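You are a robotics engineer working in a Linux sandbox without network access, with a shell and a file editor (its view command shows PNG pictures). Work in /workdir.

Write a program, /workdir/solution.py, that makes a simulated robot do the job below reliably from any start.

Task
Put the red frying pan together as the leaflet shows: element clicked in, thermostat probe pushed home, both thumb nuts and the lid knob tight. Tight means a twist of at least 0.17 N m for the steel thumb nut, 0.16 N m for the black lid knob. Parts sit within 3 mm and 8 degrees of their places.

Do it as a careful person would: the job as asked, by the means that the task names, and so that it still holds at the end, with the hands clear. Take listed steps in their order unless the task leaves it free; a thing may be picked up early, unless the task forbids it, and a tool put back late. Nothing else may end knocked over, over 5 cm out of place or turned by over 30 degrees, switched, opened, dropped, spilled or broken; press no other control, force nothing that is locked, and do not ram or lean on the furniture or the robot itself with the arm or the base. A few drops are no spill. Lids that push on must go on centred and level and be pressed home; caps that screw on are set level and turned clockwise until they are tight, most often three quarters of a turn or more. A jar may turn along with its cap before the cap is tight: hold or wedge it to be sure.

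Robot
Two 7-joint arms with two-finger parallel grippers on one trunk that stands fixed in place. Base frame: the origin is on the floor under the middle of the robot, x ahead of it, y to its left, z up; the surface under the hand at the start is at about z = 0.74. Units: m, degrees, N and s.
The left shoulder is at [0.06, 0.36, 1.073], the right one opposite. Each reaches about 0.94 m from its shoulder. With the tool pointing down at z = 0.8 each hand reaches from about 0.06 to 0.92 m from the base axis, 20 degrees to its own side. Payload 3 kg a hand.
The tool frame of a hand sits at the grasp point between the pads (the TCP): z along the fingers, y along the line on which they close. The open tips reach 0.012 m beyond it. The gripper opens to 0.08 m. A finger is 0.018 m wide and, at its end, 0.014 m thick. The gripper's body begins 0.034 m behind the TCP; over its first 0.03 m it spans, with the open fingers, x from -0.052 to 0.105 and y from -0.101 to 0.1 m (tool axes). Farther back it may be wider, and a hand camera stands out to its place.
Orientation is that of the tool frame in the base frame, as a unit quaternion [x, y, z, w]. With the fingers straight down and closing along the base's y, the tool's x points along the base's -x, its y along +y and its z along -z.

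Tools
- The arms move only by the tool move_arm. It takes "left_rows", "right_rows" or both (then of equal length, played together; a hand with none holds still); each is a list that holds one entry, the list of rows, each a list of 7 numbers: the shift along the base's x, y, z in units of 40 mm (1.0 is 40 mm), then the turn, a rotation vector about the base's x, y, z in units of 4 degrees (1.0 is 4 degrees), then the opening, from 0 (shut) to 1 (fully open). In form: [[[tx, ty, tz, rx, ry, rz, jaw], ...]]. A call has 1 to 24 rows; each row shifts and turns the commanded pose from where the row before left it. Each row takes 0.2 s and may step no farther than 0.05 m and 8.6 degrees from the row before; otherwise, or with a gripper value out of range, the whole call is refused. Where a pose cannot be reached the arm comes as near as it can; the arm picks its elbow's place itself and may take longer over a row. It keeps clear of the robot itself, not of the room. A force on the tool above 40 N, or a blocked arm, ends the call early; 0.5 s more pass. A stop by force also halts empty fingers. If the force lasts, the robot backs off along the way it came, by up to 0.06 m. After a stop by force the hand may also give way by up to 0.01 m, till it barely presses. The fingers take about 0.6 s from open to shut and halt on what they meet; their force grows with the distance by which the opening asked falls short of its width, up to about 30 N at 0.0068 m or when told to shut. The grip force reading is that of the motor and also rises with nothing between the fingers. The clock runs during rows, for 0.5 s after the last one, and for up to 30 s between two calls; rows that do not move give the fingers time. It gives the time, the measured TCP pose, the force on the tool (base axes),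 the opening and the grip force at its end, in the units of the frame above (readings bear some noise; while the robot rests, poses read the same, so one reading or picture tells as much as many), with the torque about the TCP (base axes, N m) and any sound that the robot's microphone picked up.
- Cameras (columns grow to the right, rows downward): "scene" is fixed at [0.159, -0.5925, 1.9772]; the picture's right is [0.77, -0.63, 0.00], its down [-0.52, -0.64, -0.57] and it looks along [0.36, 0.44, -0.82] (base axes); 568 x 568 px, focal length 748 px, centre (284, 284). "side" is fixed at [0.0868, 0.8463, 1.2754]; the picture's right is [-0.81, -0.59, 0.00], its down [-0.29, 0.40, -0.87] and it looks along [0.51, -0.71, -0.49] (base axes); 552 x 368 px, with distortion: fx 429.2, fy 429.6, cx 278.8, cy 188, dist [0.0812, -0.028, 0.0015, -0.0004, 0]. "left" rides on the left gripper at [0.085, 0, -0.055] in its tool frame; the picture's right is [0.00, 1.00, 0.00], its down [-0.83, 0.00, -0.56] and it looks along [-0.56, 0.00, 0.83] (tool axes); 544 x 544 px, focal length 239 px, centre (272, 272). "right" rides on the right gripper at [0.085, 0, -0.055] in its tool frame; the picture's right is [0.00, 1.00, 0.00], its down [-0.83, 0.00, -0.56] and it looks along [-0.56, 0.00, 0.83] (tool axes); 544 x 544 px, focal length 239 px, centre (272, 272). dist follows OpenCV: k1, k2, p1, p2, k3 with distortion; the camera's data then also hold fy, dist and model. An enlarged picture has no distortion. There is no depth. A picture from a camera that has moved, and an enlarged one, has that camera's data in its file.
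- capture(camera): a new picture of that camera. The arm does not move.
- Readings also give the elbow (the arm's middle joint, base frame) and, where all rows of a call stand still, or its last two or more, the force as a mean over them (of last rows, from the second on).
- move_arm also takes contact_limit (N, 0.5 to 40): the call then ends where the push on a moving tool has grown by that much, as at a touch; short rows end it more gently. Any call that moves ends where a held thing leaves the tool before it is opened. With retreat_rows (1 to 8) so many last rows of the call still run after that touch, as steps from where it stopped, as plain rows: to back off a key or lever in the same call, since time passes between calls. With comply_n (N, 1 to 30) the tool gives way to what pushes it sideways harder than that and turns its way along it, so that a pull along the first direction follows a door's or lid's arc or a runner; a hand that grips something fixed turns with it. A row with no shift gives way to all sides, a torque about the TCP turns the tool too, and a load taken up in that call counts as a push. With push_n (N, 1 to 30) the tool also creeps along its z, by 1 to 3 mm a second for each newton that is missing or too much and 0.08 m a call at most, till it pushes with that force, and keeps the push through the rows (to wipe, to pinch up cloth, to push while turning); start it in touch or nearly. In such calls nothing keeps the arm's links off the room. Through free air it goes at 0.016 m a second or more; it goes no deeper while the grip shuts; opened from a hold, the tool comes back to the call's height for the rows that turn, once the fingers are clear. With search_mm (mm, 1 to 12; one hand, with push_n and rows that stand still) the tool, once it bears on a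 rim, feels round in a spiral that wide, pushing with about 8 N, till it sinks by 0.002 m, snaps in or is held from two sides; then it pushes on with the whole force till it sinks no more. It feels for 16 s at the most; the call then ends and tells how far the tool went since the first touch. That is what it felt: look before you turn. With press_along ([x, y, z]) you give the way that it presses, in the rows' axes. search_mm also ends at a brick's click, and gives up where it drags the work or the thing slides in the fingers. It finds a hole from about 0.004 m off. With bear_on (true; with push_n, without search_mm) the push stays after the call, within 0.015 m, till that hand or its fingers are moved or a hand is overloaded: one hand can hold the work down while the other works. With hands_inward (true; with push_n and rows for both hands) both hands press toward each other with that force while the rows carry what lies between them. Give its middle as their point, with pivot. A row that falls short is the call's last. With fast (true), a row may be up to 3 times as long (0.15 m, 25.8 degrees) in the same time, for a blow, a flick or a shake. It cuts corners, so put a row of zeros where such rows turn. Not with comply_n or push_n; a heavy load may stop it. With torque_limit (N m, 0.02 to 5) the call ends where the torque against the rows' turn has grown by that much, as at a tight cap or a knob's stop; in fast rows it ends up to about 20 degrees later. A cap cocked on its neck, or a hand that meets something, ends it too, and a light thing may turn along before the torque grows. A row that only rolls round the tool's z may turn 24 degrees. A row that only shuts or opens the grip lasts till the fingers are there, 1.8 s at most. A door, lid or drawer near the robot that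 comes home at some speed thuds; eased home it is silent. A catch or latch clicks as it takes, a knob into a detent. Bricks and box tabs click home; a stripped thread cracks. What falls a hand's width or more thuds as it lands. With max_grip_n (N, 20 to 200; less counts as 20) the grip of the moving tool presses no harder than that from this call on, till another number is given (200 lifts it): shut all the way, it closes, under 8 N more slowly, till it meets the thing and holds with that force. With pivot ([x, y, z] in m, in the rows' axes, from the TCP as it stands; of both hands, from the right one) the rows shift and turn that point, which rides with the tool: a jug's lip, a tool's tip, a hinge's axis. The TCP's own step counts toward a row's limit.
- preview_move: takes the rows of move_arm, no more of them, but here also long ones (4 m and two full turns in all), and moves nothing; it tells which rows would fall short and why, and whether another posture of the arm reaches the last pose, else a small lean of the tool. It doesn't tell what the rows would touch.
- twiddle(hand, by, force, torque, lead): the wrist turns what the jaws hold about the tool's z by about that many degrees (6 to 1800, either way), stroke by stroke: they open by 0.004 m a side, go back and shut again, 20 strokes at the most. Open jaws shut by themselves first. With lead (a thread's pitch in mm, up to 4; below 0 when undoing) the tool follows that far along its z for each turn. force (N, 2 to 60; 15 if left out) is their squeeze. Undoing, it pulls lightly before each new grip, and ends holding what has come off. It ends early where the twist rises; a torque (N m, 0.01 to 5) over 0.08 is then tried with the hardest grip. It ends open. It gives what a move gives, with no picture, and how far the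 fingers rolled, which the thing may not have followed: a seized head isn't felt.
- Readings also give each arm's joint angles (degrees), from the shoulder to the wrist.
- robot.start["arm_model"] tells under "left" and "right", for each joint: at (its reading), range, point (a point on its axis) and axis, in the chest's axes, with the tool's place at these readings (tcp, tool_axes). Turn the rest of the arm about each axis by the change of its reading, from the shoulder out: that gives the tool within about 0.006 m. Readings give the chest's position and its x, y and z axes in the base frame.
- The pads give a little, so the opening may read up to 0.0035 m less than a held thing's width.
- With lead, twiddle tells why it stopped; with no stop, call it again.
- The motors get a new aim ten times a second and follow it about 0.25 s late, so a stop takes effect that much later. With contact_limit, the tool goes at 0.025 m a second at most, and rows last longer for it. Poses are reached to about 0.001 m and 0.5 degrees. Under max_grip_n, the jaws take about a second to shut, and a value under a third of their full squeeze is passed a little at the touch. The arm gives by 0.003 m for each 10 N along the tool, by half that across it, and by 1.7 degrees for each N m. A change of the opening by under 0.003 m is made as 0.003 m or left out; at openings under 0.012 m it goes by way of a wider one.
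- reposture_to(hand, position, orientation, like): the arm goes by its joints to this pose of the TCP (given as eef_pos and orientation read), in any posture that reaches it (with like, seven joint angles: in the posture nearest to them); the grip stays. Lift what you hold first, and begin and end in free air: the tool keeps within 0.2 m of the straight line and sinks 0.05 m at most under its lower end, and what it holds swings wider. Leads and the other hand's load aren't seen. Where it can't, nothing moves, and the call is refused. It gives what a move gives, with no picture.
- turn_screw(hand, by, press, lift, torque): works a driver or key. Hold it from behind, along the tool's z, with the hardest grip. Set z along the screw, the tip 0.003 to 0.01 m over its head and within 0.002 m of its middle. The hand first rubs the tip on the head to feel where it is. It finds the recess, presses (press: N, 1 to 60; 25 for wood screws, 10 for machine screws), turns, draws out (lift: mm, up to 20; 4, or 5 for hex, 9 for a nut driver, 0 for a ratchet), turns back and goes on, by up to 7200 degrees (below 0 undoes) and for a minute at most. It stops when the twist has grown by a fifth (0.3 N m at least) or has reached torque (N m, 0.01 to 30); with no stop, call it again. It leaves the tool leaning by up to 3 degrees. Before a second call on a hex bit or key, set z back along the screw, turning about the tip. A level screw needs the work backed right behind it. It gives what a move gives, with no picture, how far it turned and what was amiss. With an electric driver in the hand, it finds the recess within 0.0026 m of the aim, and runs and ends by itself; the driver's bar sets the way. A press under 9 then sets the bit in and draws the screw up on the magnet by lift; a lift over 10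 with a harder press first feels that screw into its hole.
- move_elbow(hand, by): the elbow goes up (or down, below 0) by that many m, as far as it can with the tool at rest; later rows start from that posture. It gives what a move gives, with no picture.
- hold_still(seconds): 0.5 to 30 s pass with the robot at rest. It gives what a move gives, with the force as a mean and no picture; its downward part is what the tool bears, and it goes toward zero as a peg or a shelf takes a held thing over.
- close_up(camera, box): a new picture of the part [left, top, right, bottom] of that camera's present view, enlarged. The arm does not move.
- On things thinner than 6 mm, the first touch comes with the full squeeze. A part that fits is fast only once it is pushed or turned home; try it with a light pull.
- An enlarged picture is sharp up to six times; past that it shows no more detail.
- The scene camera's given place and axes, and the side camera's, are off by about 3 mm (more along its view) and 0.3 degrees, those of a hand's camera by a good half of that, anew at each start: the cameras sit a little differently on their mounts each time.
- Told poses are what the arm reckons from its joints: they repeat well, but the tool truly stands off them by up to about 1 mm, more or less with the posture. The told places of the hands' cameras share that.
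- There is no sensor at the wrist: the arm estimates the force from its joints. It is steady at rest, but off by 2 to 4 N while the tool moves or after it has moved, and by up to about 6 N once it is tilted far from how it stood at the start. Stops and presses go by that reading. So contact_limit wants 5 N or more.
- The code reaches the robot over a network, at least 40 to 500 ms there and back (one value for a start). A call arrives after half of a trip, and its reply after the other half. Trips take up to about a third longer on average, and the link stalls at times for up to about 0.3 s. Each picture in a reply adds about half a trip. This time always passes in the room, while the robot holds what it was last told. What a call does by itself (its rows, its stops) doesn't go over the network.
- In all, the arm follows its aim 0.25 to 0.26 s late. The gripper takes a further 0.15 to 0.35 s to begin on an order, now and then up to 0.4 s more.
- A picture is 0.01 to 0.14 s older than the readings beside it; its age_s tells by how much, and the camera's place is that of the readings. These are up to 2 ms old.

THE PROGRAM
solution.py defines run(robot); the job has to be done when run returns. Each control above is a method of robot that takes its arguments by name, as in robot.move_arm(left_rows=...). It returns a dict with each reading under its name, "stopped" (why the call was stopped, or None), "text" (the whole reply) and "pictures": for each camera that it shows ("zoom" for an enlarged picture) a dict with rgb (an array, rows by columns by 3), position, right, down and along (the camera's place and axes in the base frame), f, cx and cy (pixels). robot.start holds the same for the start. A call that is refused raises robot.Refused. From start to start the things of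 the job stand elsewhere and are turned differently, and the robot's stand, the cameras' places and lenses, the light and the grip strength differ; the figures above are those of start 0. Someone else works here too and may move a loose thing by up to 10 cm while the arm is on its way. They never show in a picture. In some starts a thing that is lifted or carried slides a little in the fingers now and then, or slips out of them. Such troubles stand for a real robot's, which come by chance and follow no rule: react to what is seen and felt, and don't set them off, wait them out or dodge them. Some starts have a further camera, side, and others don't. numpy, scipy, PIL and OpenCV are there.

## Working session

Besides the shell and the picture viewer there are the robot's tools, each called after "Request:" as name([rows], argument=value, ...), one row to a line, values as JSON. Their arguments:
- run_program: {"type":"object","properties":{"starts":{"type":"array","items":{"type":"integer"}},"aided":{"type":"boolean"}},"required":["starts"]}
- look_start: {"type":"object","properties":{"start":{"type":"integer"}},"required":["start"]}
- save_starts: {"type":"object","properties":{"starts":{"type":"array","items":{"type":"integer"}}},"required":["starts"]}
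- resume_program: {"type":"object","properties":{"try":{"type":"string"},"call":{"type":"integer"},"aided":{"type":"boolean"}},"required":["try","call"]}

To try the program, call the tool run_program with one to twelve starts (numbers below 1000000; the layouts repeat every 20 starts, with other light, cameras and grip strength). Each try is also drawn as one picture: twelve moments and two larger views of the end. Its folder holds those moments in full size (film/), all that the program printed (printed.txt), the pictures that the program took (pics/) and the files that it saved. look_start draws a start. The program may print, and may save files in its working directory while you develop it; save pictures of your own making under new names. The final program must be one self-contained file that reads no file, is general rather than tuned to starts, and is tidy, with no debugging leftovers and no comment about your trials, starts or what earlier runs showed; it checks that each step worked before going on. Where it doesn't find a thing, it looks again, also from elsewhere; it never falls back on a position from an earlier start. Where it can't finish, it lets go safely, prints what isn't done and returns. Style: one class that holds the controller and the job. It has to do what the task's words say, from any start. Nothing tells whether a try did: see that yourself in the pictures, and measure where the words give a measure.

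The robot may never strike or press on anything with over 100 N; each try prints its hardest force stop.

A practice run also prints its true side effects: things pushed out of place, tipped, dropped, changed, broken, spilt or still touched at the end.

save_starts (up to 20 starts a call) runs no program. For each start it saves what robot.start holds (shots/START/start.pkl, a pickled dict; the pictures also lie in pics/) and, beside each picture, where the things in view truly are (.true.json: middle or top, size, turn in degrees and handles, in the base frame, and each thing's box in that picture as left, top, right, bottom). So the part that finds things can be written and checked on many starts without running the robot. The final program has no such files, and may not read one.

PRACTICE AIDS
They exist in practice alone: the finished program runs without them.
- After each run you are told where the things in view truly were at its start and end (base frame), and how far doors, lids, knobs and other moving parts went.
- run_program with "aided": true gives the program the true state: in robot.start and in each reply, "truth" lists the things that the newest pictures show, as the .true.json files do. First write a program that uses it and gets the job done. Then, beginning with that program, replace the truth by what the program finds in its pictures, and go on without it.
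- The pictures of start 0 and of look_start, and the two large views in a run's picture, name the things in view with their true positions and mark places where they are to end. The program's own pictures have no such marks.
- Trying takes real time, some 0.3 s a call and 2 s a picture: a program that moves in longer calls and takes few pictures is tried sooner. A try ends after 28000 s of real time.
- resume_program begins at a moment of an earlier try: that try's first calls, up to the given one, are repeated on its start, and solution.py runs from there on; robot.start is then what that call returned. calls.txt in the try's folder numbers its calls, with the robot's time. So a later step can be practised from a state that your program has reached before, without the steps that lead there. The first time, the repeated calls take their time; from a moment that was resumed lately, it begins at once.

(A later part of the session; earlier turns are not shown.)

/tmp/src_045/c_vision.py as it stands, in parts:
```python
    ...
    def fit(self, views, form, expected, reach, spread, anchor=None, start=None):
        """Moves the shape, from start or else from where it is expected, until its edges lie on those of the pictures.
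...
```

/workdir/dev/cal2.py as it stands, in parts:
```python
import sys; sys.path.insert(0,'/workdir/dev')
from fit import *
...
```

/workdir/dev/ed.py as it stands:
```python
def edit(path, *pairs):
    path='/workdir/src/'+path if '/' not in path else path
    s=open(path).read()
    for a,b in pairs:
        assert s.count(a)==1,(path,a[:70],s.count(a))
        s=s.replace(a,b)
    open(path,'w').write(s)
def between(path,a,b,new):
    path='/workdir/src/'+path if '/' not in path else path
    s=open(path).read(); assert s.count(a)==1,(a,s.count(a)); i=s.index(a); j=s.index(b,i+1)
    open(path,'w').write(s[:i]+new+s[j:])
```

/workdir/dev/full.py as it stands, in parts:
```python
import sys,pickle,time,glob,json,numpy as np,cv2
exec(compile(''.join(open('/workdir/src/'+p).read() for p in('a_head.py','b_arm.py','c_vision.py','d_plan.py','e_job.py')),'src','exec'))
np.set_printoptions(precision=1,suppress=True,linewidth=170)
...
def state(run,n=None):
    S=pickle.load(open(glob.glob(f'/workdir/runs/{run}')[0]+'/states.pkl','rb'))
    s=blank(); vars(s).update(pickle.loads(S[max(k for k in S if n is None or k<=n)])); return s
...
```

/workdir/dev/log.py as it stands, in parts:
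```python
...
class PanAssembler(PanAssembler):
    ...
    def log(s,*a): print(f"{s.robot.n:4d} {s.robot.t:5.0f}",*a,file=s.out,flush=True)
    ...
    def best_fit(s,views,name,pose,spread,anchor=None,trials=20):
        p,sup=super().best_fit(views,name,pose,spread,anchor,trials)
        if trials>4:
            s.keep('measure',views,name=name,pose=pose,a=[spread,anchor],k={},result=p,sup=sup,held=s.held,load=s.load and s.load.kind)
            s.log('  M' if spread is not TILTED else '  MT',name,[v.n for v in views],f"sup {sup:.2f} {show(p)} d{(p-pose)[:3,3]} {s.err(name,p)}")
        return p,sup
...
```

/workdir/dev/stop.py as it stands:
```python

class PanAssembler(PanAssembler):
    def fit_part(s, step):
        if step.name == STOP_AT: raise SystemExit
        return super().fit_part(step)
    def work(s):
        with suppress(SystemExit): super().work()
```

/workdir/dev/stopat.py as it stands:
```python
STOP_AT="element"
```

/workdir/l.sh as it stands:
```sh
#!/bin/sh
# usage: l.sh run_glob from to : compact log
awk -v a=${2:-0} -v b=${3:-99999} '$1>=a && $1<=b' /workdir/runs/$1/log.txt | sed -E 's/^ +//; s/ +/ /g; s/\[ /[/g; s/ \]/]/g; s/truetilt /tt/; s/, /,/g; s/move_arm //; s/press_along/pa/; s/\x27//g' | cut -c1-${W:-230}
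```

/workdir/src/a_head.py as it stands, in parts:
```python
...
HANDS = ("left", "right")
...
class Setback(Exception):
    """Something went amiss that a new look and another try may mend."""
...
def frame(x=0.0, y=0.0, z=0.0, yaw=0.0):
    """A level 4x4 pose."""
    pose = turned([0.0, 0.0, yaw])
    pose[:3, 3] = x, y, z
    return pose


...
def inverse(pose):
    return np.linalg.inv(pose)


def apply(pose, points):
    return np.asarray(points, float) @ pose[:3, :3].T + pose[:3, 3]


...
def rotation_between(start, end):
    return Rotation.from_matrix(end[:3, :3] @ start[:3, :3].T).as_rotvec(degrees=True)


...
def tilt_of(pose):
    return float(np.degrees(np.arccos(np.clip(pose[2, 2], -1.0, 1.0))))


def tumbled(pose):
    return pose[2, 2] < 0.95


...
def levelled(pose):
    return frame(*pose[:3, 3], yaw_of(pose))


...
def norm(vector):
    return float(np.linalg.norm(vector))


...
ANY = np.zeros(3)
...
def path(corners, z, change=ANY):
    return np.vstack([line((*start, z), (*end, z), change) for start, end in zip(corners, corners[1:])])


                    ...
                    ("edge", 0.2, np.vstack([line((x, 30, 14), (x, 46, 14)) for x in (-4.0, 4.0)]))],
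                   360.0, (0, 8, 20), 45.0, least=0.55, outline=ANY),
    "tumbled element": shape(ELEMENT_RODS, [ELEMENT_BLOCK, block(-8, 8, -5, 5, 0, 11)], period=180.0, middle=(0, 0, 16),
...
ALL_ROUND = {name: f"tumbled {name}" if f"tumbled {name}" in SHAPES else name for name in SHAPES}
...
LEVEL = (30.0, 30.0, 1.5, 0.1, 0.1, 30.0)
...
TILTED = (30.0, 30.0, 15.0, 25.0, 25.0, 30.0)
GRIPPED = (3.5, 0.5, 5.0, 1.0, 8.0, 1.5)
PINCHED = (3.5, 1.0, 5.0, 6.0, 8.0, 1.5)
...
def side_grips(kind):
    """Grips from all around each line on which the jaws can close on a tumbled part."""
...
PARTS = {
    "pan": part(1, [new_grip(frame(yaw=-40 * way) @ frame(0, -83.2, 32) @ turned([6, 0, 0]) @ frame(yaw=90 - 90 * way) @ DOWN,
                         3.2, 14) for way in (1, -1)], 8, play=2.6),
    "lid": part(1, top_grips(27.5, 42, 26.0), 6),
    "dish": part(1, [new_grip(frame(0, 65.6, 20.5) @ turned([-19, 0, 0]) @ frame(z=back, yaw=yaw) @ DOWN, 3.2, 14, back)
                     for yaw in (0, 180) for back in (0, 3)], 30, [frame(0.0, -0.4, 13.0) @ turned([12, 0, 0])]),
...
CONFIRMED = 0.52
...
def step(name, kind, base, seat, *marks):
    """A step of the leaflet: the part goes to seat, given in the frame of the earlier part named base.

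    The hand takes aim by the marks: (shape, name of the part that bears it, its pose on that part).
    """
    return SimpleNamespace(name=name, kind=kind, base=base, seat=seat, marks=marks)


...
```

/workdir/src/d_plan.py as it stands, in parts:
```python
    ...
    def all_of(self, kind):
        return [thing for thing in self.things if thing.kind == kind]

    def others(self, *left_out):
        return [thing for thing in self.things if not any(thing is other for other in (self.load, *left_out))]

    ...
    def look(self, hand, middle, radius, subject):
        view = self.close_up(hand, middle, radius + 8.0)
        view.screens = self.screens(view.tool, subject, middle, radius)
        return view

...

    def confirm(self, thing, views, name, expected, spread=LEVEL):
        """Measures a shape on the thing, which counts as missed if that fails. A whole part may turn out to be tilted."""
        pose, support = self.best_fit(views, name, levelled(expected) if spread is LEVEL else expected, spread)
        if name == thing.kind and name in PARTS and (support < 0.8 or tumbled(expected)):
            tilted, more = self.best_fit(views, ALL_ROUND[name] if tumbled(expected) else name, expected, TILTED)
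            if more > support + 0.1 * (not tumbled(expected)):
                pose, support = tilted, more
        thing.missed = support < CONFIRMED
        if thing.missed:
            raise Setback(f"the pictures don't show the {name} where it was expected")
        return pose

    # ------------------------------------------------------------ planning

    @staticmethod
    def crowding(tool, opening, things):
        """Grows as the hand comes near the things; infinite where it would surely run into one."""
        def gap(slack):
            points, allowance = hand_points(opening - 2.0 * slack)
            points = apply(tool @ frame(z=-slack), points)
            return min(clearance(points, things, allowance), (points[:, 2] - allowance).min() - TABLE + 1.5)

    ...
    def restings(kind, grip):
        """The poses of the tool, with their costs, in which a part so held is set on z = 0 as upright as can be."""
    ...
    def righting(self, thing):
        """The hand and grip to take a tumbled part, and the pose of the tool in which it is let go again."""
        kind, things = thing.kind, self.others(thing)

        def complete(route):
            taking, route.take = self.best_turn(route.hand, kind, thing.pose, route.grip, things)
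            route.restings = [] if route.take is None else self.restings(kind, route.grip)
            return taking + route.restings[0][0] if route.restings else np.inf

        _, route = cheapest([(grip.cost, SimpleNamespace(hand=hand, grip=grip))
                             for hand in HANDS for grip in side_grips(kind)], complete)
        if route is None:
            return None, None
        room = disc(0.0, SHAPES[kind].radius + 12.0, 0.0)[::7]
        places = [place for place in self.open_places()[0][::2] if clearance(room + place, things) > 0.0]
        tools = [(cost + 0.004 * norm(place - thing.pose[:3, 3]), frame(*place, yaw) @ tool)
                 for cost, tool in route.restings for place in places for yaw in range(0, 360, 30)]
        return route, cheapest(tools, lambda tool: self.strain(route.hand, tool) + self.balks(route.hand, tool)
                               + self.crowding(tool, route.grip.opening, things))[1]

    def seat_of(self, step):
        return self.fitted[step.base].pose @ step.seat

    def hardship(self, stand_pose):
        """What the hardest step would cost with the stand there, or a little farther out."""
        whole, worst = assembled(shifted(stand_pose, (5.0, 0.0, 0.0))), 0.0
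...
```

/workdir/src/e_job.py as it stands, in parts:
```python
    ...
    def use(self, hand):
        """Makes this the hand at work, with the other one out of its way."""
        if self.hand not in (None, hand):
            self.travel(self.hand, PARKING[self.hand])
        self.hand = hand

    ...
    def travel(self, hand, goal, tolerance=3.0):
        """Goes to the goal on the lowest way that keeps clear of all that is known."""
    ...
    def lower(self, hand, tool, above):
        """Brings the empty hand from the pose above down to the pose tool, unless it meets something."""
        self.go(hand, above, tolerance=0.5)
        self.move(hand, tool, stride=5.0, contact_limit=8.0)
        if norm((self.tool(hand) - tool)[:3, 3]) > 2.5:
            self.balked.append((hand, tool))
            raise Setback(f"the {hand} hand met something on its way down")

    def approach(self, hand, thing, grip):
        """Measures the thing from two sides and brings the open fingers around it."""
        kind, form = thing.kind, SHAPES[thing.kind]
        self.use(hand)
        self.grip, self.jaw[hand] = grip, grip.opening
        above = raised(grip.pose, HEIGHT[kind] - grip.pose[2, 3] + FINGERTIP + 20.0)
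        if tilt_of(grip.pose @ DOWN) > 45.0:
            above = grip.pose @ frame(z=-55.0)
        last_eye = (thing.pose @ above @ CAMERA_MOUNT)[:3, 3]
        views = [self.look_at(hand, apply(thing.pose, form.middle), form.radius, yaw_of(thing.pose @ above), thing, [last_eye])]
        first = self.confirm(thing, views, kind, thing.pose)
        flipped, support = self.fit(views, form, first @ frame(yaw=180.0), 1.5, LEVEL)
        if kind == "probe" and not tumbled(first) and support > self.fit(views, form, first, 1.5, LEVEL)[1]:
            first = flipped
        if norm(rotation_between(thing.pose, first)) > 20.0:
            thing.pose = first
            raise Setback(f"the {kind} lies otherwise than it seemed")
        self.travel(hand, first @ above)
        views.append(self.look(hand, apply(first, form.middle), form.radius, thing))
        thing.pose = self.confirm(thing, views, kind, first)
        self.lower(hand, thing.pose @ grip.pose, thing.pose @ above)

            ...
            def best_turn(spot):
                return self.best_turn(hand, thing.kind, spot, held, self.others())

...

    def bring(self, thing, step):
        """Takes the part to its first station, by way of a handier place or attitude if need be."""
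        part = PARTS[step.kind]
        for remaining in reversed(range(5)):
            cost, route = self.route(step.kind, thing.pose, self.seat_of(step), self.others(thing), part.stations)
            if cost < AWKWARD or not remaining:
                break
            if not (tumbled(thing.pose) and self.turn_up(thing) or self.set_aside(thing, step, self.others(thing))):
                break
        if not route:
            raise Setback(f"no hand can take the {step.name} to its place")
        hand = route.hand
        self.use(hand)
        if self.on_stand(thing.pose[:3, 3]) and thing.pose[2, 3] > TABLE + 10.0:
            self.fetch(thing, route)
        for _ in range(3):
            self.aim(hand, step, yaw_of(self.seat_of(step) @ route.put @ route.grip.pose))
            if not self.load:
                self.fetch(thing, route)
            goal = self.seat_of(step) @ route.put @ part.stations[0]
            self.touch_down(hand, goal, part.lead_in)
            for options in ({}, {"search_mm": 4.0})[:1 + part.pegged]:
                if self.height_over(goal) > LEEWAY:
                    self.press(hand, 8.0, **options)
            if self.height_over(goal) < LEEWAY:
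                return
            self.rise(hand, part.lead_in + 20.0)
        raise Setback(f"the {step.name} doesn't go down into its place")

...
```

View /workdir/pics/t.png

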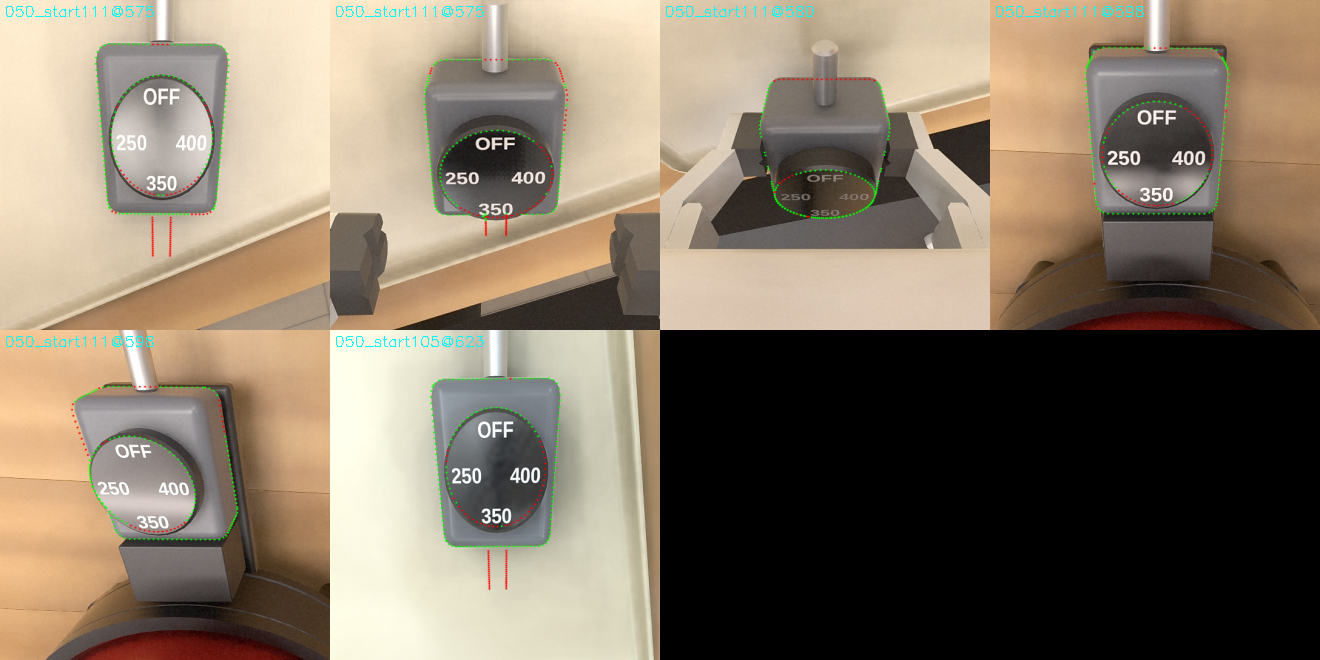

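```bash
cd /workdir && python3 - <<'E'
import sys; sys.path.insert(0,'/workdir/dev')
from ed import *
edit('a_head.py',('360.0, (0, 8, 20), 45.0, least=0.55, outline=ANY)','360.0, (0, 0, 20), 48.0, least=0.55, outline=ANY)'))
edit('d_plan.py',('''        pose, support = self.best_fit(views, name, levelled(expected) if spread is LEVEL else expected, spread)
''','''        start = levelled(expected) if spread is LEVEL else expected
        pose, support = self.best_fit(views, name, start, spread)
        if name == "probe" and not tumbled(expected):
            reverse, more = self.best_fit(views, name, start @ frame(yaw=180.0), spread)
            if more > support:
                pose, support, expected = reverse, more, expected @ frame(yaw=180.0)
'''))
between('e_job.py','        first = self.confirm(thing, views, kind, thing.pose)','        self.lower(hand, thing.pose @ grip.pose','''        self.remeasure(thing, views)
        self.travel(hand, thing.pose @ above)
        self.remeasure(thing, [*views, self.look(hand, apply(thing.pose, form.middle), form.radius, thing)])
''')
edit('e_job.py',('''    def approach(self, hand, thing, grip):''','''    def remeasure(self, thing, views):
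        before, thing.pose = thing.pose, self.confirm(thing, views, thing.kind, thing.pose)
        if norm(rotation_between(before, thing.pose)) > 20.0:
            raise Setback(f"the {thing.kind} lies otherwise than it seemed")

    def approach(self, hand, thing, grip):'''))
E
W=170 ./l.sh 050_start109 186 312 | grep -vE "> twiddle" | cut -c1-170; python3 dev/t_m2.py 050_start109@298 050_start109@300 050_start109@310 050_start109@312 2>&1 | tail -12
```

```text
187 369 M nut [187] sup 0.89 [739.8 -204. 774.9] y59.9 t0.2 d[-0.2 0.7 -0.8] err [-0.2 -1. -0.1] y0.0 tt0
187 369 held off [-0.1 -0. -0.2] [0.3 0.3 -0.] w 23.5
188 372 > r {} [707.5 -130.6 876.9] y65.6 t179.7 F [1.4,0.4,2.2] T [0.0,0.14,0.01] w 0.0 STOP:w 7 (right hand): the held thing left the tool; the commanded pose is now th
188 372 GO FAILED [563.1 186.4 899.7] y89.4 t179.6 at [707.5 -130.6 876.9] y65.6 t179.7 [-2.9,40.5,26.6,93.8,-22.2,50.9,-33.3] []
188 372 SETBACK the right hand was stopped on its way
188 372 BACK_OFF
190 375 LOCATE nut [707.4 -130.6 740.] y65.6 t0.0
192 379 find nut 1 []
196 384 M nut [194,196] sup 0.43 [669.8 -114.1 735.] y-0.0 t3.3 d[0.4 2.6 -5.] err [1.8 2.9 0.] y-0.0 tt90
196 384 attitude nut ([668.2 -124.1 750.9] y-179.1 t87.9,err [0.2 -7.1 15.9] y0.0 tt90) 0.91 10
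196 384 == fit_part first nut real 757
200 404 M handle [198,200] sup 0.92 [563.1 186.2 818.6] y89.3 t4.8 d[1.3 1.3 0.1] err [0.4 -1.8 4.6] y0.3 tt4
200 404 M stud [198,200] sup 0.93 [563.2 186.3 854.6] y89.4 t0.0 d[-1.4 -2.6 0.6] 
200 404 fetch nut right grip [0. 0. 16.8] y-0.0 t166.0 w 23.7
202 408 M nut [202] sup 1.00 [636.7 -108.5 739.4] y120.2 t0.0 d[-0.9 -0.6 0.1] err [-1.3 -0.5 -0.6] y-0.0 tt0
204 411 M nut [202,204] sup 1.00 [637.2 -108.2 740.1] y120.2 t0.0 d[0.5 0.3 0.6] err [-0.8 -0.2 0.1] y0.0 tt0
209 418 M nut [209] sup 0.97 [636.7 -108.7 775.2] y120.1 t0.4 d[-0.5 -0.3 -0.7] err [-0.3 -0.7 0.2] y0.0 tt0
209 418 held off [0.6 -0. -0.1] [0.3 -0.3 0.] w 23.8
211 422 M nut [211] sup 0.95 [563.3 186.6 876.2] y89.4 t0.5 d[0.1 -0.1 -2.3] err [0.3 -0.4 0.2] y-0.0 tt1
211 422 held off [0.5 -0.1 -2.4] [0.1 -0.4 0.] w 23.5
215 429 > r {contact_limit: 6.0} [562.9 186.4 866.4] y89.5 t166.3 F [0.0,1.6,2.9] T [-0.27,0.14,0.03] w 23.5 STOP:w 9 (right hand): the force on the tool changed by as mu
215 429 touch_down -1.0 xy [-0.1 0.5]
215 429 let_go [563.1 186.8 847.2] y89.5 t0.3
219 436 M nut [219] sup 1.00 [562.6 186.5 847.1] y149.5 t0.0 d[-0.5 -0.3 -0.1] err [-0.4 -0.5 -0.9] y-0.0 tt0
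221 438 M nut [219,221] sup 1.00 [562.6 186.5 847.5] y149.5 t0.0 d[-0. 0.1 0.4] err [-0.4 -0.5 -0.5] y-0.0 tt0
296 737 M nut [294,296] sup 0.93 [563.7 185. 843.2] y149.5 t0.0 d[1.1 -1.5 1.] err [-0.3 -2. 1.2] y0.0 tt0
296 737 inspect first nut True [-1.3 -0.5 1.] tilt 0.0
296 737 == fit_part second nut real 1291
296 737 TURN_UP nut [668.2 -124.1 750.9] y-179.1 t87.9
298 743 M nut [298] sup 0.46 [668.4 -122.1 749.8] y-88.1 t0.0 d[0.2 2.1 -1.1] err [0.4 -5.1 14.8] y0.0 tt90
298 743 MT tumbled nut [298] sup 0.86 [668.2 -122.4 730.4] y-88.1 t84.7 d[-0. 1.7 -20.5] err [0.2 -5.4 -4.6] y0.0 tt90
300 746 M nut [298,300] sup 0.26 [667.6 -113.3 728.] y-88.1 t0.0 d[-0.6 9.1 -2.4] err [-0.4 3.7 -7.] y0.0 tt90
300 746 MT tumbled nut [298,300] sup 0.35 [667.3 -123.3 745.6] y-87.7 t84.5 d[-0.9 -1. 15.2] err [-0.7 -6.3 10.6] y-0.0 tt90
300 746 SETBACK the pictures dont show the nut where it was expected
300 746 BACK_OFF
302 753 LOCATE nut [668.2 -124.1 750.9] y-88.1 t87.9
304 758 find nut 1 []
308 763 M nut [306,308] sup 0.40 [667.7 -116.4 743.2] y0.0 t1.5 d[-0.2 -4.3 3.2] err [-0.3 0.6 8.2] y0.0 tt90
308 763 attitude nut ([668.8 -112. 749.6] y-87.7 t89.9,err [0.8 5. 14.6] y0.0 tt90) 0.84 8
308 763 == fit_part second nut real 1326
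308 763 TURN_UP nut [668.8 -112. 749.6] y-87.7 t89.9
310 780 M nut [310] sup 0.43 [667.8 -113.1 747.1] y92.1 t0.0 d[-1. -1.1 -2.5] err [-0.2 3.9 12.1] y0.0 tt90
310 780 MT tumbled nut [310] sup 0.83 [667. -106.3 732.2] y92.3 t99.0 d[-1.8 5.6 -17.4] err [-1. 10.7 -2.8] y0.0 tt90
312 783 M nut [310,312] sup 0.31 [665.3 -112.8 732.5] y92.3 t0.0 d[-1.7 -6.4 0.3] err [-2.7 4.2 -2.5] y-0.0 tt90
312 783 MT tumbled nut [310,312] sup 0.40 [666.3 -109.4 742.9] y92.1 t93.2 d[-0.8 -3. 10.8] err [-1.7 7.6 7.9] y-0.0 tt90
312 783 SETBACK the pictures dont show the nut where it was expected
312 783 BACK_OFF
best 0.8 [ 666.9 -121.9  726.3] yaw -84.6 tilt 83.8
050_start109@298 tumbled nut 0.85
best 0.28 [ 667.6 -123.6  743. ] yaw -87.8 tilt 84.5
050_start109@300 tumbled nut 0.93
050_start109@300 tumbled nut 0.35
best 0.76 [ 668.2 -105.6  709.1] yaw 90.8 tilt 84.6
050_start109@310 tumbled nut 0.75
best 0.4 [ 666.2 -105.8  742.1] yaw 94.1 tilt 134.6
050_start109@312 tumbled nut 0.4
050_start109@312 tumbled nut 0.73
```

View /workdir/pics/t.png

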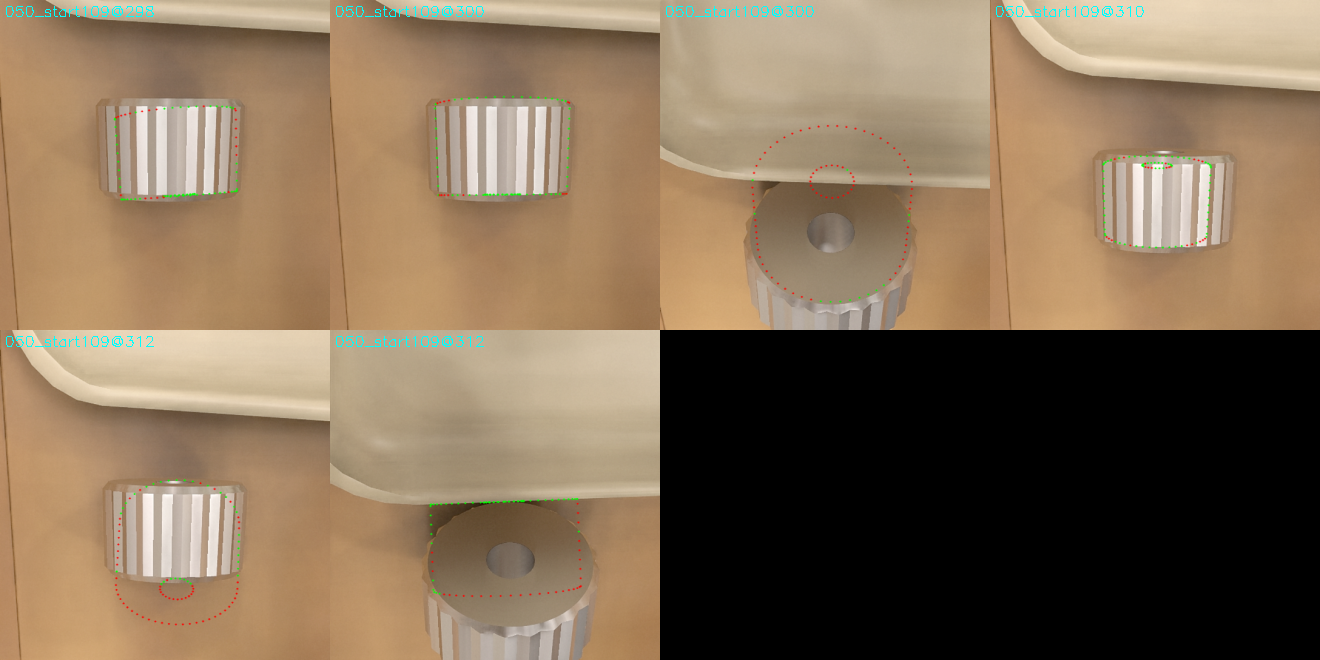

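```bash
cd /workdir && for f in runs/0[345]*/log.txt; do grep -H -E "held thing left|slipped out|has shifted" $f | grep -v SETBACK.*stopped | sed -E 's/runs\///; s/\/log.txt: */ /; s/ +/ /g; s/> move_arm//; s/F \[.*w /w /; s/STOP:.*left the tool.*/DROP/' | cut -c1-110 | while read l; do n=$(echo $l | cut -d' ' -f2); k=$(awk -v n=$n '$1<=n && / fetch /{k=$4} END{print k}' $f); a=$(awk -v n=$n '$1>n && $1<n+45 && /(M|MT|attitude) /' $f | grep -E "(M|MT|attitude) (tumbled )?$k" | grep -oE "truetilt [0-9]+" | head -1); echo "$l | $k $a"; done; done | sort -u -k1,1 -k2,2n | head -50
```

```text
031_start47 68 148  l {} [473.2 267.1 859.5] y-111.3 t0.4 w the | element 
037_start50 189 339  l {} [ 520. -175.8 801.3] y-90.8 t0.3 w the | handle truetilt 0
037_start51 74 175  r {} [323.4 405. 887.3] y135.0 t18.7 w the | dish truetilt 4
037_start55 52 146  r {} [559.6 -33.2 815.5] y62.8 t0.3 w the | nut 
037_start68 32 93  r {} [531.4 14.5 790.4] y89.8 t0.1 w the | nut truetilt 0
037_start68 273 499  r {} [410.5 -76.7 802.2] y90.0 t0.5 w the | handle truetilt 0
037_start68 317 571  l {} [402.6 -93.5 889.3] y179.7 t0.5 w the | handle 
043_start52 108 217  l {} [620.4 404. 810.7] y-51.2 t174.2 w the | pan truetilt 0
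043_start52 319 734  l {} [ 527.5 -219.4 802.4] y-135.0 t154.2 w the | nut truetilt 0
043_start54 82 216  l {} [491.1 298.2 889.6] y-55.7 t167.6 w the | dish truetilt 58
043_start66 136 297  l {} [565. 72.4 885.5] y164.3 t179.6 w the | handle truetilt 162
043_start75 56 150  l {} [519.4 238.5 871.5] y-65.6 t168.9 w the | dish truetilt 11
043_start75 192 394  l {} [342.2 -3.9 883.3] y-89.9 t179.8 w the | handle truetilt 0
045_start72 33 99  r {} [ 586.3 -212. 876.3] y124.6 t179.8 w the {'heard': 'thud'} | nut truetilt 0
045_start72 223 527  r {} [ 598.1 -213.4 794.4] y-14.4 t179.8 w the | nut truetilt 0
050_start109 188 372  r {} [ 707.5 -130.6 876.9] y65.6 t179.7 w the {'heard': 'thud'} | nut truetilt 90
```

```bash
cd /workdir && python3 - <<'E'
import sys; sys.path.insert(0,'/workdir/dev')
from ed import *
edit('a_head.py',('GRIPPED = (','LYING = (30.0, 30.0, 2.0, 6.0, 6.0, 30.0)\nGRIPPED = ('))
between('d_plan.py','    def confirm(self, thing','    # ------------------------------------------------------------ planning','''    def confirm(self, thing, views, name, expected, spread=LEVEL):
        """Measures a shape on the thing, which counts as missed if that fails.

        A whole part may turn out to be tilted, and the probe to lie the other way round.
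        """
        whole = name == thing.kind and name in PARTS
        starts = [levelled(expected) if spread is LEVEL else expected]
        starts += [starts[0] @ frame(yaw=180.0)] * (name == "probe")
        pose, support = max((self.best_fit(views, name, start, spread) for start in starts), key=lambda fit: fit[1])
        if whole and tumbled(expected):
            tilted, more = self.best_fit(views, ALL_ROUND[name], expected, LYING)
            pose, support = (tilted, more) if more > support else (pose, support)
        elif whole and support < 0.8:
            tilted, more = self.best_fit(views, name, expected, TILTED)
            pose, support = (tilted, more) if more > support + 0.1 else (pose, support)
        thing.missed = support < CONFIRMED
        if thing.missed:
            raise Setback(f"the pictures don't show the {name} where it was expected")
        return pose

''')
edit('e_job.py',('''    def bring(self, thing, step):
        """Takes the part to its first station, by way of a handier place or attitude if need be."""
        part = PARTS[step.kind]
        for remaining in reversed(range(5)):
            cost, route = self.route(step.kind, thing.pose, self.seat_of(step), self.others(thing), part.stations)
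''','''    def prepare(self, thing, step):
        """The route of the part to its seat, once it has been given a handier place or attitude if it needs one."""
        for remaining in reversed(range(5)):
            cost, route = self.route(step.kind, thing.pose, self.seat_of(step), self.others(thing), PARTS[step.kind].stations)
'''),('''        hand = route.hand
        self.use(hand)
        if self.on_stand''','''        return route

    def bring(self, thing, step):
        """Takes the part to its first station."""
        part, route = PARTS[step.kind], self.prepare(thing, step)
        hand = route.hand
        self.use(hand)
        if self.on_stand'''))
edit('/workdir/dev/log.py',("if spread is not TILTED else","if spread not in (TILTED,LYING) else"))
E
echo 'STOP_AT="lid"' > dev/stopat.py; ./r.sh 050_start109 296 dev/stopat.py dev/stop.py
```

```text
state at 296 of [0, 5, 18, 63, 89, 115, 143, 169, 196, 296, 308, 320, 332, 344, 356, 368, 380]
```

Request:
resume_program(try="050_start109", call=296, aided=true)

```text
start 109: the program ran to its end; ended at 1676 s after 341 calls; force stops 0; side effects: none; picture: runs/051_start109/film.png
truly, at the start (base frame, m): frying pan stand middle [0.524, 0.077, 0.783], turned -91.0 degrees; reflector dish middle [0.419, 0.42, 0.752], turned -95.0 degrees; red pan middle [0.588, 0.351, 0.772], turned -95.0 degrees; side handle middle [0.477, -0.18, 0.755], turned -91.0 degrees; side handle middle [0.399, -0.178, 0.755], turned -91.0 degrees; round glass lid middle [0.594, -0.306, 0.77], turned -91.0 degrees; grey thermostat probe middle [0.392, -0.289, 0.761], turned 105.0 degrees; heating element middle [0.416, 0.287, 0.755], turned -95.0 degrees; steel thumb nut middle [0.741, -0.203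, 0.747], turned 167.0 degrees; steel thumb nut middle [0.575, -0.086, 0.747], turned 45.0 degrees; black lid knob middle [0.366, -0.372, 0.759], turned 96.0 degrees; frying pan leaflet middle [0.845, 0.157, 0.873], turned -80.0 degrees; cream enamel tray middle [0.52, -0.266, 0.746], turned -91.0 degrees; white enamel tray middle [0.512, 0.357, 0.746], turned -95.0 degrees
truly, at the end (base frame, m): frying pan stand middle [0.524, 0.076, 0.783], turned -90.0 degrees; reflector dish middle [0.562, 0.076, 0.778], turned -139.0 degrees; red pan middle [0.562, 0.075, 0.826], turned -91.0 degrees; side handle middle [0.563, 0.206, 0.829], turned 89.0 degrees; side handle middle [0.562, -0.056, 0.828], turned -91.0 degrees; round glass lid middle [0.594, -0.306, 0.77], turned -91.0 degrees; grey thermostat probe middle [0.392, -0.289, 0.761], turned 105.0 degrees; heating element middle [0.562, 0.076, 0.785], turned -90.0 degrees; steel thumb nut middle [0.528, -0.198, 0.757], turned -150.0 degrees; steel thumb nut middle [0.564, 0.187, 0.849], turned 6.0 degrees; black lid knob middle [0.366, -0.372, 0.759], turned 96.0 degrees
Trying again: the pictures don't show the nut where it was expected
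Trying again: the right hand was stopped on its way
Trying again: no hand can take the second nut to its place
Trying again: the right hand was stopped on its way
Trying again: the pictures don't show the nut where it was expected
Trying again: the pictures don't show the nut where it was expected
Trying again: the right hand was stopped on its way
Not done: second nut, lid, knob, probe (no hand can take the second nut to its place)
```

```bash
cd /workdir; W=185 ./l.sh 051_start109 | grep -vE "== (skip|fit_part (dish|element|pan|first|second h))| twisted| M nut .*tt90" | sed -E 's/STOP:.{18}/S:/' | cut -c1-150 | head -70
```

```text
0 0 == fit_part second nut real 0
0 0 TURN_UP nut [668.2 -124.1 750.9] y-179.1 t87.9
2 744 MT tumbled nut [2] sup 0.90 [668.7 -124.6 743.9] y-88.7 t90.0 d[0.5 -0.5 -7.] err [0.7 -7.6 8.9] y-0.0 tt90
4 747 MT tumbled nut [2,4] sup 0.33 [667.3 -134.6 749.2] y-91.0 t94.0 d[-1.4 -10. 5.3] err [-0.7 -17.6 14.2] y0.0 tt90
4 747 SETBACK the pictures dont show the nut where it was expected
4 747 BACK_OFF
6 754 LOCATE nut [668.7 -124.6 743.9] y-88.7 t90.0
8 759 find nut 1 []
12 764 attitude nut ([669.2 -125.8 749.7] y179.0 t89.9,err [1.2 -8.8 14.7] y0.0 tt90) 0.9 8
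12 764 == fit_part second nut real 38
12 764 TURN_UP nut [669.2 -125.8 749.7] y179.0 t89.9
14 782 MT tumbled nut [14] sup 0.97 [668.7 -124.2 743.8] y-88.7 t89.5 d[-0.4 1.6 -5.9] err [0.7 -7.2 8.8] y0.0 tt90
16 786 MT tumbled nut [14,16] sup 0.86 [667.4 -123.5 751.9] y-88.2 t89.6 d[-1.4 0.7 8.1] err [-0.6 -6.5 16.9] y0.0 tt90
22 802 > r {contact_limit: 6.0} [638. -173.9 763.2] y90.0 t179.6 F [1.9,-0.2,1.1] T [0.02,0.15,-0.05] w 23.5 S: the force on the tool changed by as mu
22 802 let_go [637.4 -180. 758.2] y-90.2 t100.1
24 805 LOCATE nut [637.4 -180. 758.2] y-90.2 t100.1
26 810 find nut 1 []
30 815 attitude nut ([638. -183.5 756.3] y92.6 t89.4,err [0. -7.5 17.3] y0.0 tt90) 0.78 9
30 815 turned up True [638. -183.5 756.3] y92.6 t89.4 err [0. -7.5 17.3] y0.0 tt90
30 815 TURN_UP nut [638. -183.5 756.3] y92.6 t89.4
32 834 MT tumbled nut [32] sup 0.76 [636.5 -182.5 749.4] y-89.5 t84.9 d[-1.6 1. -6.9] err [-1.5 -6.5 10.4] y-0.0 tt90
34 837 MT tumbled nut [32,34] sup 0.78 [637.7 -181.7 755.5] y-90.2 t89.3 d[1.3 0.7 6.] err [-0.3 -5.7 16.5] y0.0 tt90
42 854 > r {contact_limit: 6.0} [638.2 -174.8 762.2] y90.1 t179.7 F [0.0,0.9,0.1] T [-0.05,0.22,0.06] w 23.5 S: the force on the tool changed by as mu
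42 854 let_go [637.5 -182.3 757.4] y-89.9 t99.9
44 857 LOCATE nut [637.5 -182.3 757.4] y-89.9 t99.9
46 862 find nut 1 []
50 867 attitude nut ([640.7 -172.6 755.6] y-95.8 t89.3,err [-0.3 5.4 16.6] y0.0 tt90) 0.76 8
50 867 turned up True [640.7 -172.6 755.6] y-95.8 t89.3 err [-0.3 5.4 16.6] y0.0 tt90
50 867 TURN_UP nut [640.7 -172.6 755.6] y-95.8 t89.3
52 884 MT tumbled nut [52] sup 0.86 [639.6 -171.2 755.1] y90.1 t90.3 d[-1.1 1.4 -0.6] err [-1.4 6.8 16.1] y-0.0 tt90
54 887 MT tumbled nut [52,54] sup 0.75 [640.5 -171.6 756.1] y90.1 t90.4 d[0.9 -0.3 1.1] err [-0.5 6.4 17.1] y0.0 tt90
59 898 > r {} [639.4 -178.3 798.5] y90.2 t168.0 F [3.0,1.0,2.1] T [-0.17,0.31,-0.02] w 0.0 S:the held thing left the tool; the commanded pose is now t
59 898 GO FAILED [639.6 -177.2 806.5] y90.2 t168.1 at [639.4 -178.3 798.5] y90.2 t168.0 [10.2,34.3,8.3,114.5,-31.7,31.7,-45.5] []
59 898 SETBACK the right hand was stopped on its way
59 898 BACK_OFF
61 902 LOCATE nut [640.5 -172.4 744.] y90.1 t0.0
63 906 find nut 1 []
67 912 attitude nut ([636.1 -172.2 754.3] y7.6 t89.2,err [0.1 4.8 15.3] y-0.0 tt90) 0.81 9
67 912 == fit_part second nut real 205
67 912 TURN_UP nut [636.1 -172.2 754.3] y7.6 t89.2
69 930 MT tumbled nut [69] sup 0.88 [632.1 -170.7 747.3] y88.9 t89.7 d[-4. 1.5 -7.] err [-3.9 6.3 8.3] y-0.0 tt90
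71 933 MT tumbled nut [69,71] sup 0.73 [635.4 -169.2 752.7] y88.4 t92.8 d[3.3 1.5 5.4] err [-0.6 7.8 13.7] y-0.0 tt90
79 951 > r {contact_limit: 6.0} [637.3 -174.4 759.4] y89.6 t179.7 F [2.4,1.7,3.3] T [-0.1,0.36,0.1] w 23.8 S: the force on the tool changed by as much
79 951 let_go [637.2 -167.5 754.6] y89.3 t99.6
81 954 LOCATE nut [637.2 -167.5 754.6] y89.3 t99.6
83 959 find nut 1 []
87 964 attitude nut ([637.6 -181.3 755.2] y-169.0 t89.8,err [-0.4 -7.3 16.2] y0.0 tt90) 0.78 8
87 964 turned up True [637.6 -181.3 755.2] y-169.0 t89.8 err [-0.4 -7.3 16.2] y0.0 tt90
87 964 TURN_UP nut [637.6 -181.3 755.2] y-169.0 t89.8
89 981 MT tumbled nut [89] sup 0.74 [635.7 -181.3 749.5] y-89.9 t84.9 d[-1.8 -0.1 -5.8] err [-2.3 -7.3 10.5] y0.0 tt90
91 985 MT tumbled nut [89,91] sup 0.73 [636.9 -180.6 755.8] y-90.1 t89.6 d[1.2 0.7 6.3] err [-1.1 -6.6 16.8] y0.0 tt90
97 1000 > r {contact_limit: 6.0} [638.1 -174.3 762.7] y90.0 t179.6 F [0.5,0.7,2.8] T [0.0,0.01,0.03] w 23.5 S:the force on the tool changed by as much
97 1000 let_go [637.6 -181. 757.7] y-89.5 t100.1
99 1003 LOCATE nut [637.6 -181. 757.7] y-89.5 t100.1
101 1008 find nut 1 []
105 1013 attitude nut ([639.5 -172.3 753.1] y92.7 t89.2,err [0.5 4.7 14.1] y-0.0 tt90) 0.81 10
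105 1013 turned up True [639.5 -172.3 753.1] y92.7 t89.2 err [0.5 4.7 14.1] y-0.0 tt90
105 1013 TURN_UP nut [639.5 -172.3 753.1] y92.7 t89.2
107 1032 MT tumbled nut [107] sup 0.77 [637.4 -170. 756.] y92.3 t95.5 d[-2.1 2.3 2.8] err [-1.6 7. 17.] y0.0 tt90
109 1036 MT tumbled nut [107,109] sup 0.77 [637.7 -168.6 753.7] y91.5 t91.5 d[0.3 1.4 -2.2] err [-1.3 8.4 14.7] y0.0 tt90
117 1053 > r {contact_limit: 6.0} [637.8 -173.7 760.6] y90.2 t179.7 F [0.8,2.5,1.2] T [-0.18,0.11,0.12] w 23.8 S: the force on the tool changed by as 
117 1053 let_go [637.4 -167.7 755.8] y90.2 t99.8
119 1056 LOCATE nut [637.4 -167.7 755.8] y90.2 t99.8
121 1060 find nut 1 []
125 1066 attitude nut ([637.6 -168.5 755.2] y-167.0 t89.8,err [0.6 5.5 16.2] y-0.0 tt90) 0.78 8
125 1066 turned up True [637.6 -168.5 755.2] y-167.0 t89.8 err [0.6 5.5 16.2] y-0.0 tt90
125 1066 TURN_UP nut [637.6 -168.5 755.2] y-167.0 t89.8
127 1083 MT tumbled nut [127] sup 0.86 [636.9 -167.4 755.4] y88.0 t95.2 d[-0.7 1.2 0.2] err [-0.1 6.6 16.4] y0.0 tt90
129 1086 MT tumbled nut [127,129] sup 0.79 [637. -166.2 753.4] y89.0 t91.3 d[0.1 1.2 -2.] err [0. 7.8 14.4] y-0.0 tt90
137 1104 > r {contact_limit: 6.0} [637.1 -174.8 761.1] y90.0 t179.7 F [2.2,1.5,0.9] T [-0.06,0.13,-0.04] w 23.5 S: the force on the tool changed by as
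```

```bash
cd /workdir && cat > dev/t_z.py <<'E'
from full import *
s=state('050_start109',296); nut=[t for t in s.all_of('nut') if tumbled(t.pose)][0]
print(nut.pose.round(2), len(side_grips('nut')))
things=s.others(nut)
for g in side_grips('nut'):
    r=s.restings('nut',g)
    c=[round(s.best_turn(h,'nut',nut.pose,g,things)[0],1) for h in HANDS]
    if min(c)<99 or g.cost==0.5 and False: print(g.pose[:3,2].round(2),g.pose[:3,0].round(2),g.cost,c,r and (round(r[0][0],1),round(tilt_of(r[0][1]@inverse(g.pose)))))
E
python3 dev/t_z.py
```

```text
[[  -1.     0.    -0.   668.2]
 [  -0.    -0.     1.  -124.1]
 [  -0.     1.     0.   750.9]
 [   0.     0.     0.     1. ]] 160
[-1.  0. -0.] [-0.  0.  1.] 0.5 [inf, np.float64(15.4)] (18.8, 110)
[-1.  0. -0.] [ 0. -0. -1.] 0.5 [inf, np.float64(10.3)] (18.8, 110)
[-1.   0.   0.2] [0.2 0.  1. ] 0.0 [inf, np.float64(12.1)] (16.7, 100)
[-1.   0.   0.2] [-0.2 -0.  -1. ] 0.0 [inf, np.float64(6.8)] (16.7, 100)
[-1.   0.   0.2] [0.2 0.  1. ] 0.5 [inf, np.float64(6.5)] (16.7, 100)
[-1.   0.   0.2] [-0.2 -0.  -1. ] 0.5 [inf, np.float64(1.2)] (16.7, 100)
[-0.9  0.   0.3] [0.3 0.  0.9] 0.5 [inf, np.float64(6.8)] (18.3, 110)
[-0.9  0.   0.3] [-0.3 -0.  -0.9] 0.5 [inf, np.float64(1.9)] (18.3, 110)
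[-0.9  0.   0.3] [0.3 0.  0.9] 1.4166666666666667 [inf, np.float64(6.1)] (18.3, 110)
[-0.9  0.   0.3] [-0.3 -0.  -0.9] 1.4166666666666667 [inf, np.float64(1.2)] (18.3, 110)
[-0.9  0.   0.5] [0.5 0.  0.9] 0.5 [inf, np.float64(7.1)] (18.6, 110)
[-0.9  0.   0.5] [0.5 0.  0.9] 1.4166666666666667 [inf, np.float64(6.5)] (18.6, 110)
[0.9 0.  0.5] [-0.5 -0.   0.9] 0.5 [inf, np.float64(7.1)] (18.6, 110)
[0.9 0.  0.5] [-0.5 -0.   0.9] 1.4166666666666667 [inf, np.float64(6.5)] (18.6, 110)
[0.9 0.  0.3] [ 0.3  0.  -0.9] 0.5 [inf, np.float64(1.9)] (18.3, 110)
[0.9 0.  0.3] [-0.3 -0.   0.9] 0.5 [inf, np.float64(6.8)] (18.3, 110)
[0.9 0.  0.3] [ 0.3  0.  -0.9] 1.4166666666666667 [inf, np.float64(1.2)] (18.3, 110)
[0.9 0.  0.3] [-0.3 -0.   0.9] 1.4166666666666667 [inf, np.float64(6.1)] (18.3, 110)
[1.  0.  0.2] [ 0.2  0.  -1. ] 0.0 [inf, np.float64(6.8)] (16.7, 100)
[1.  0.  0.2] [-0.2 -0.   1. ] 0.0 [inf, np.float64(12.1)] (16.7, 100)
[1.  0.  0.2] [ 0.2  0.  -1. ] 0.5 [inf, np.float64(1.2)] (16.7, 100)
[1.  0.  0.2] [-0.2 -0.   1. ] 0.5 [inf, np.float64(6.5)] (16.7, 100)
[1. 0. 0.] [ 0.  0. -1.] 0.5 [inf, np.float64(10.3)] (18.8, 110)
[1. 0. 0.] [-0. -0.  1.] 0.5 [inf, np.float64(15.4)] (18.8, 110)
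```

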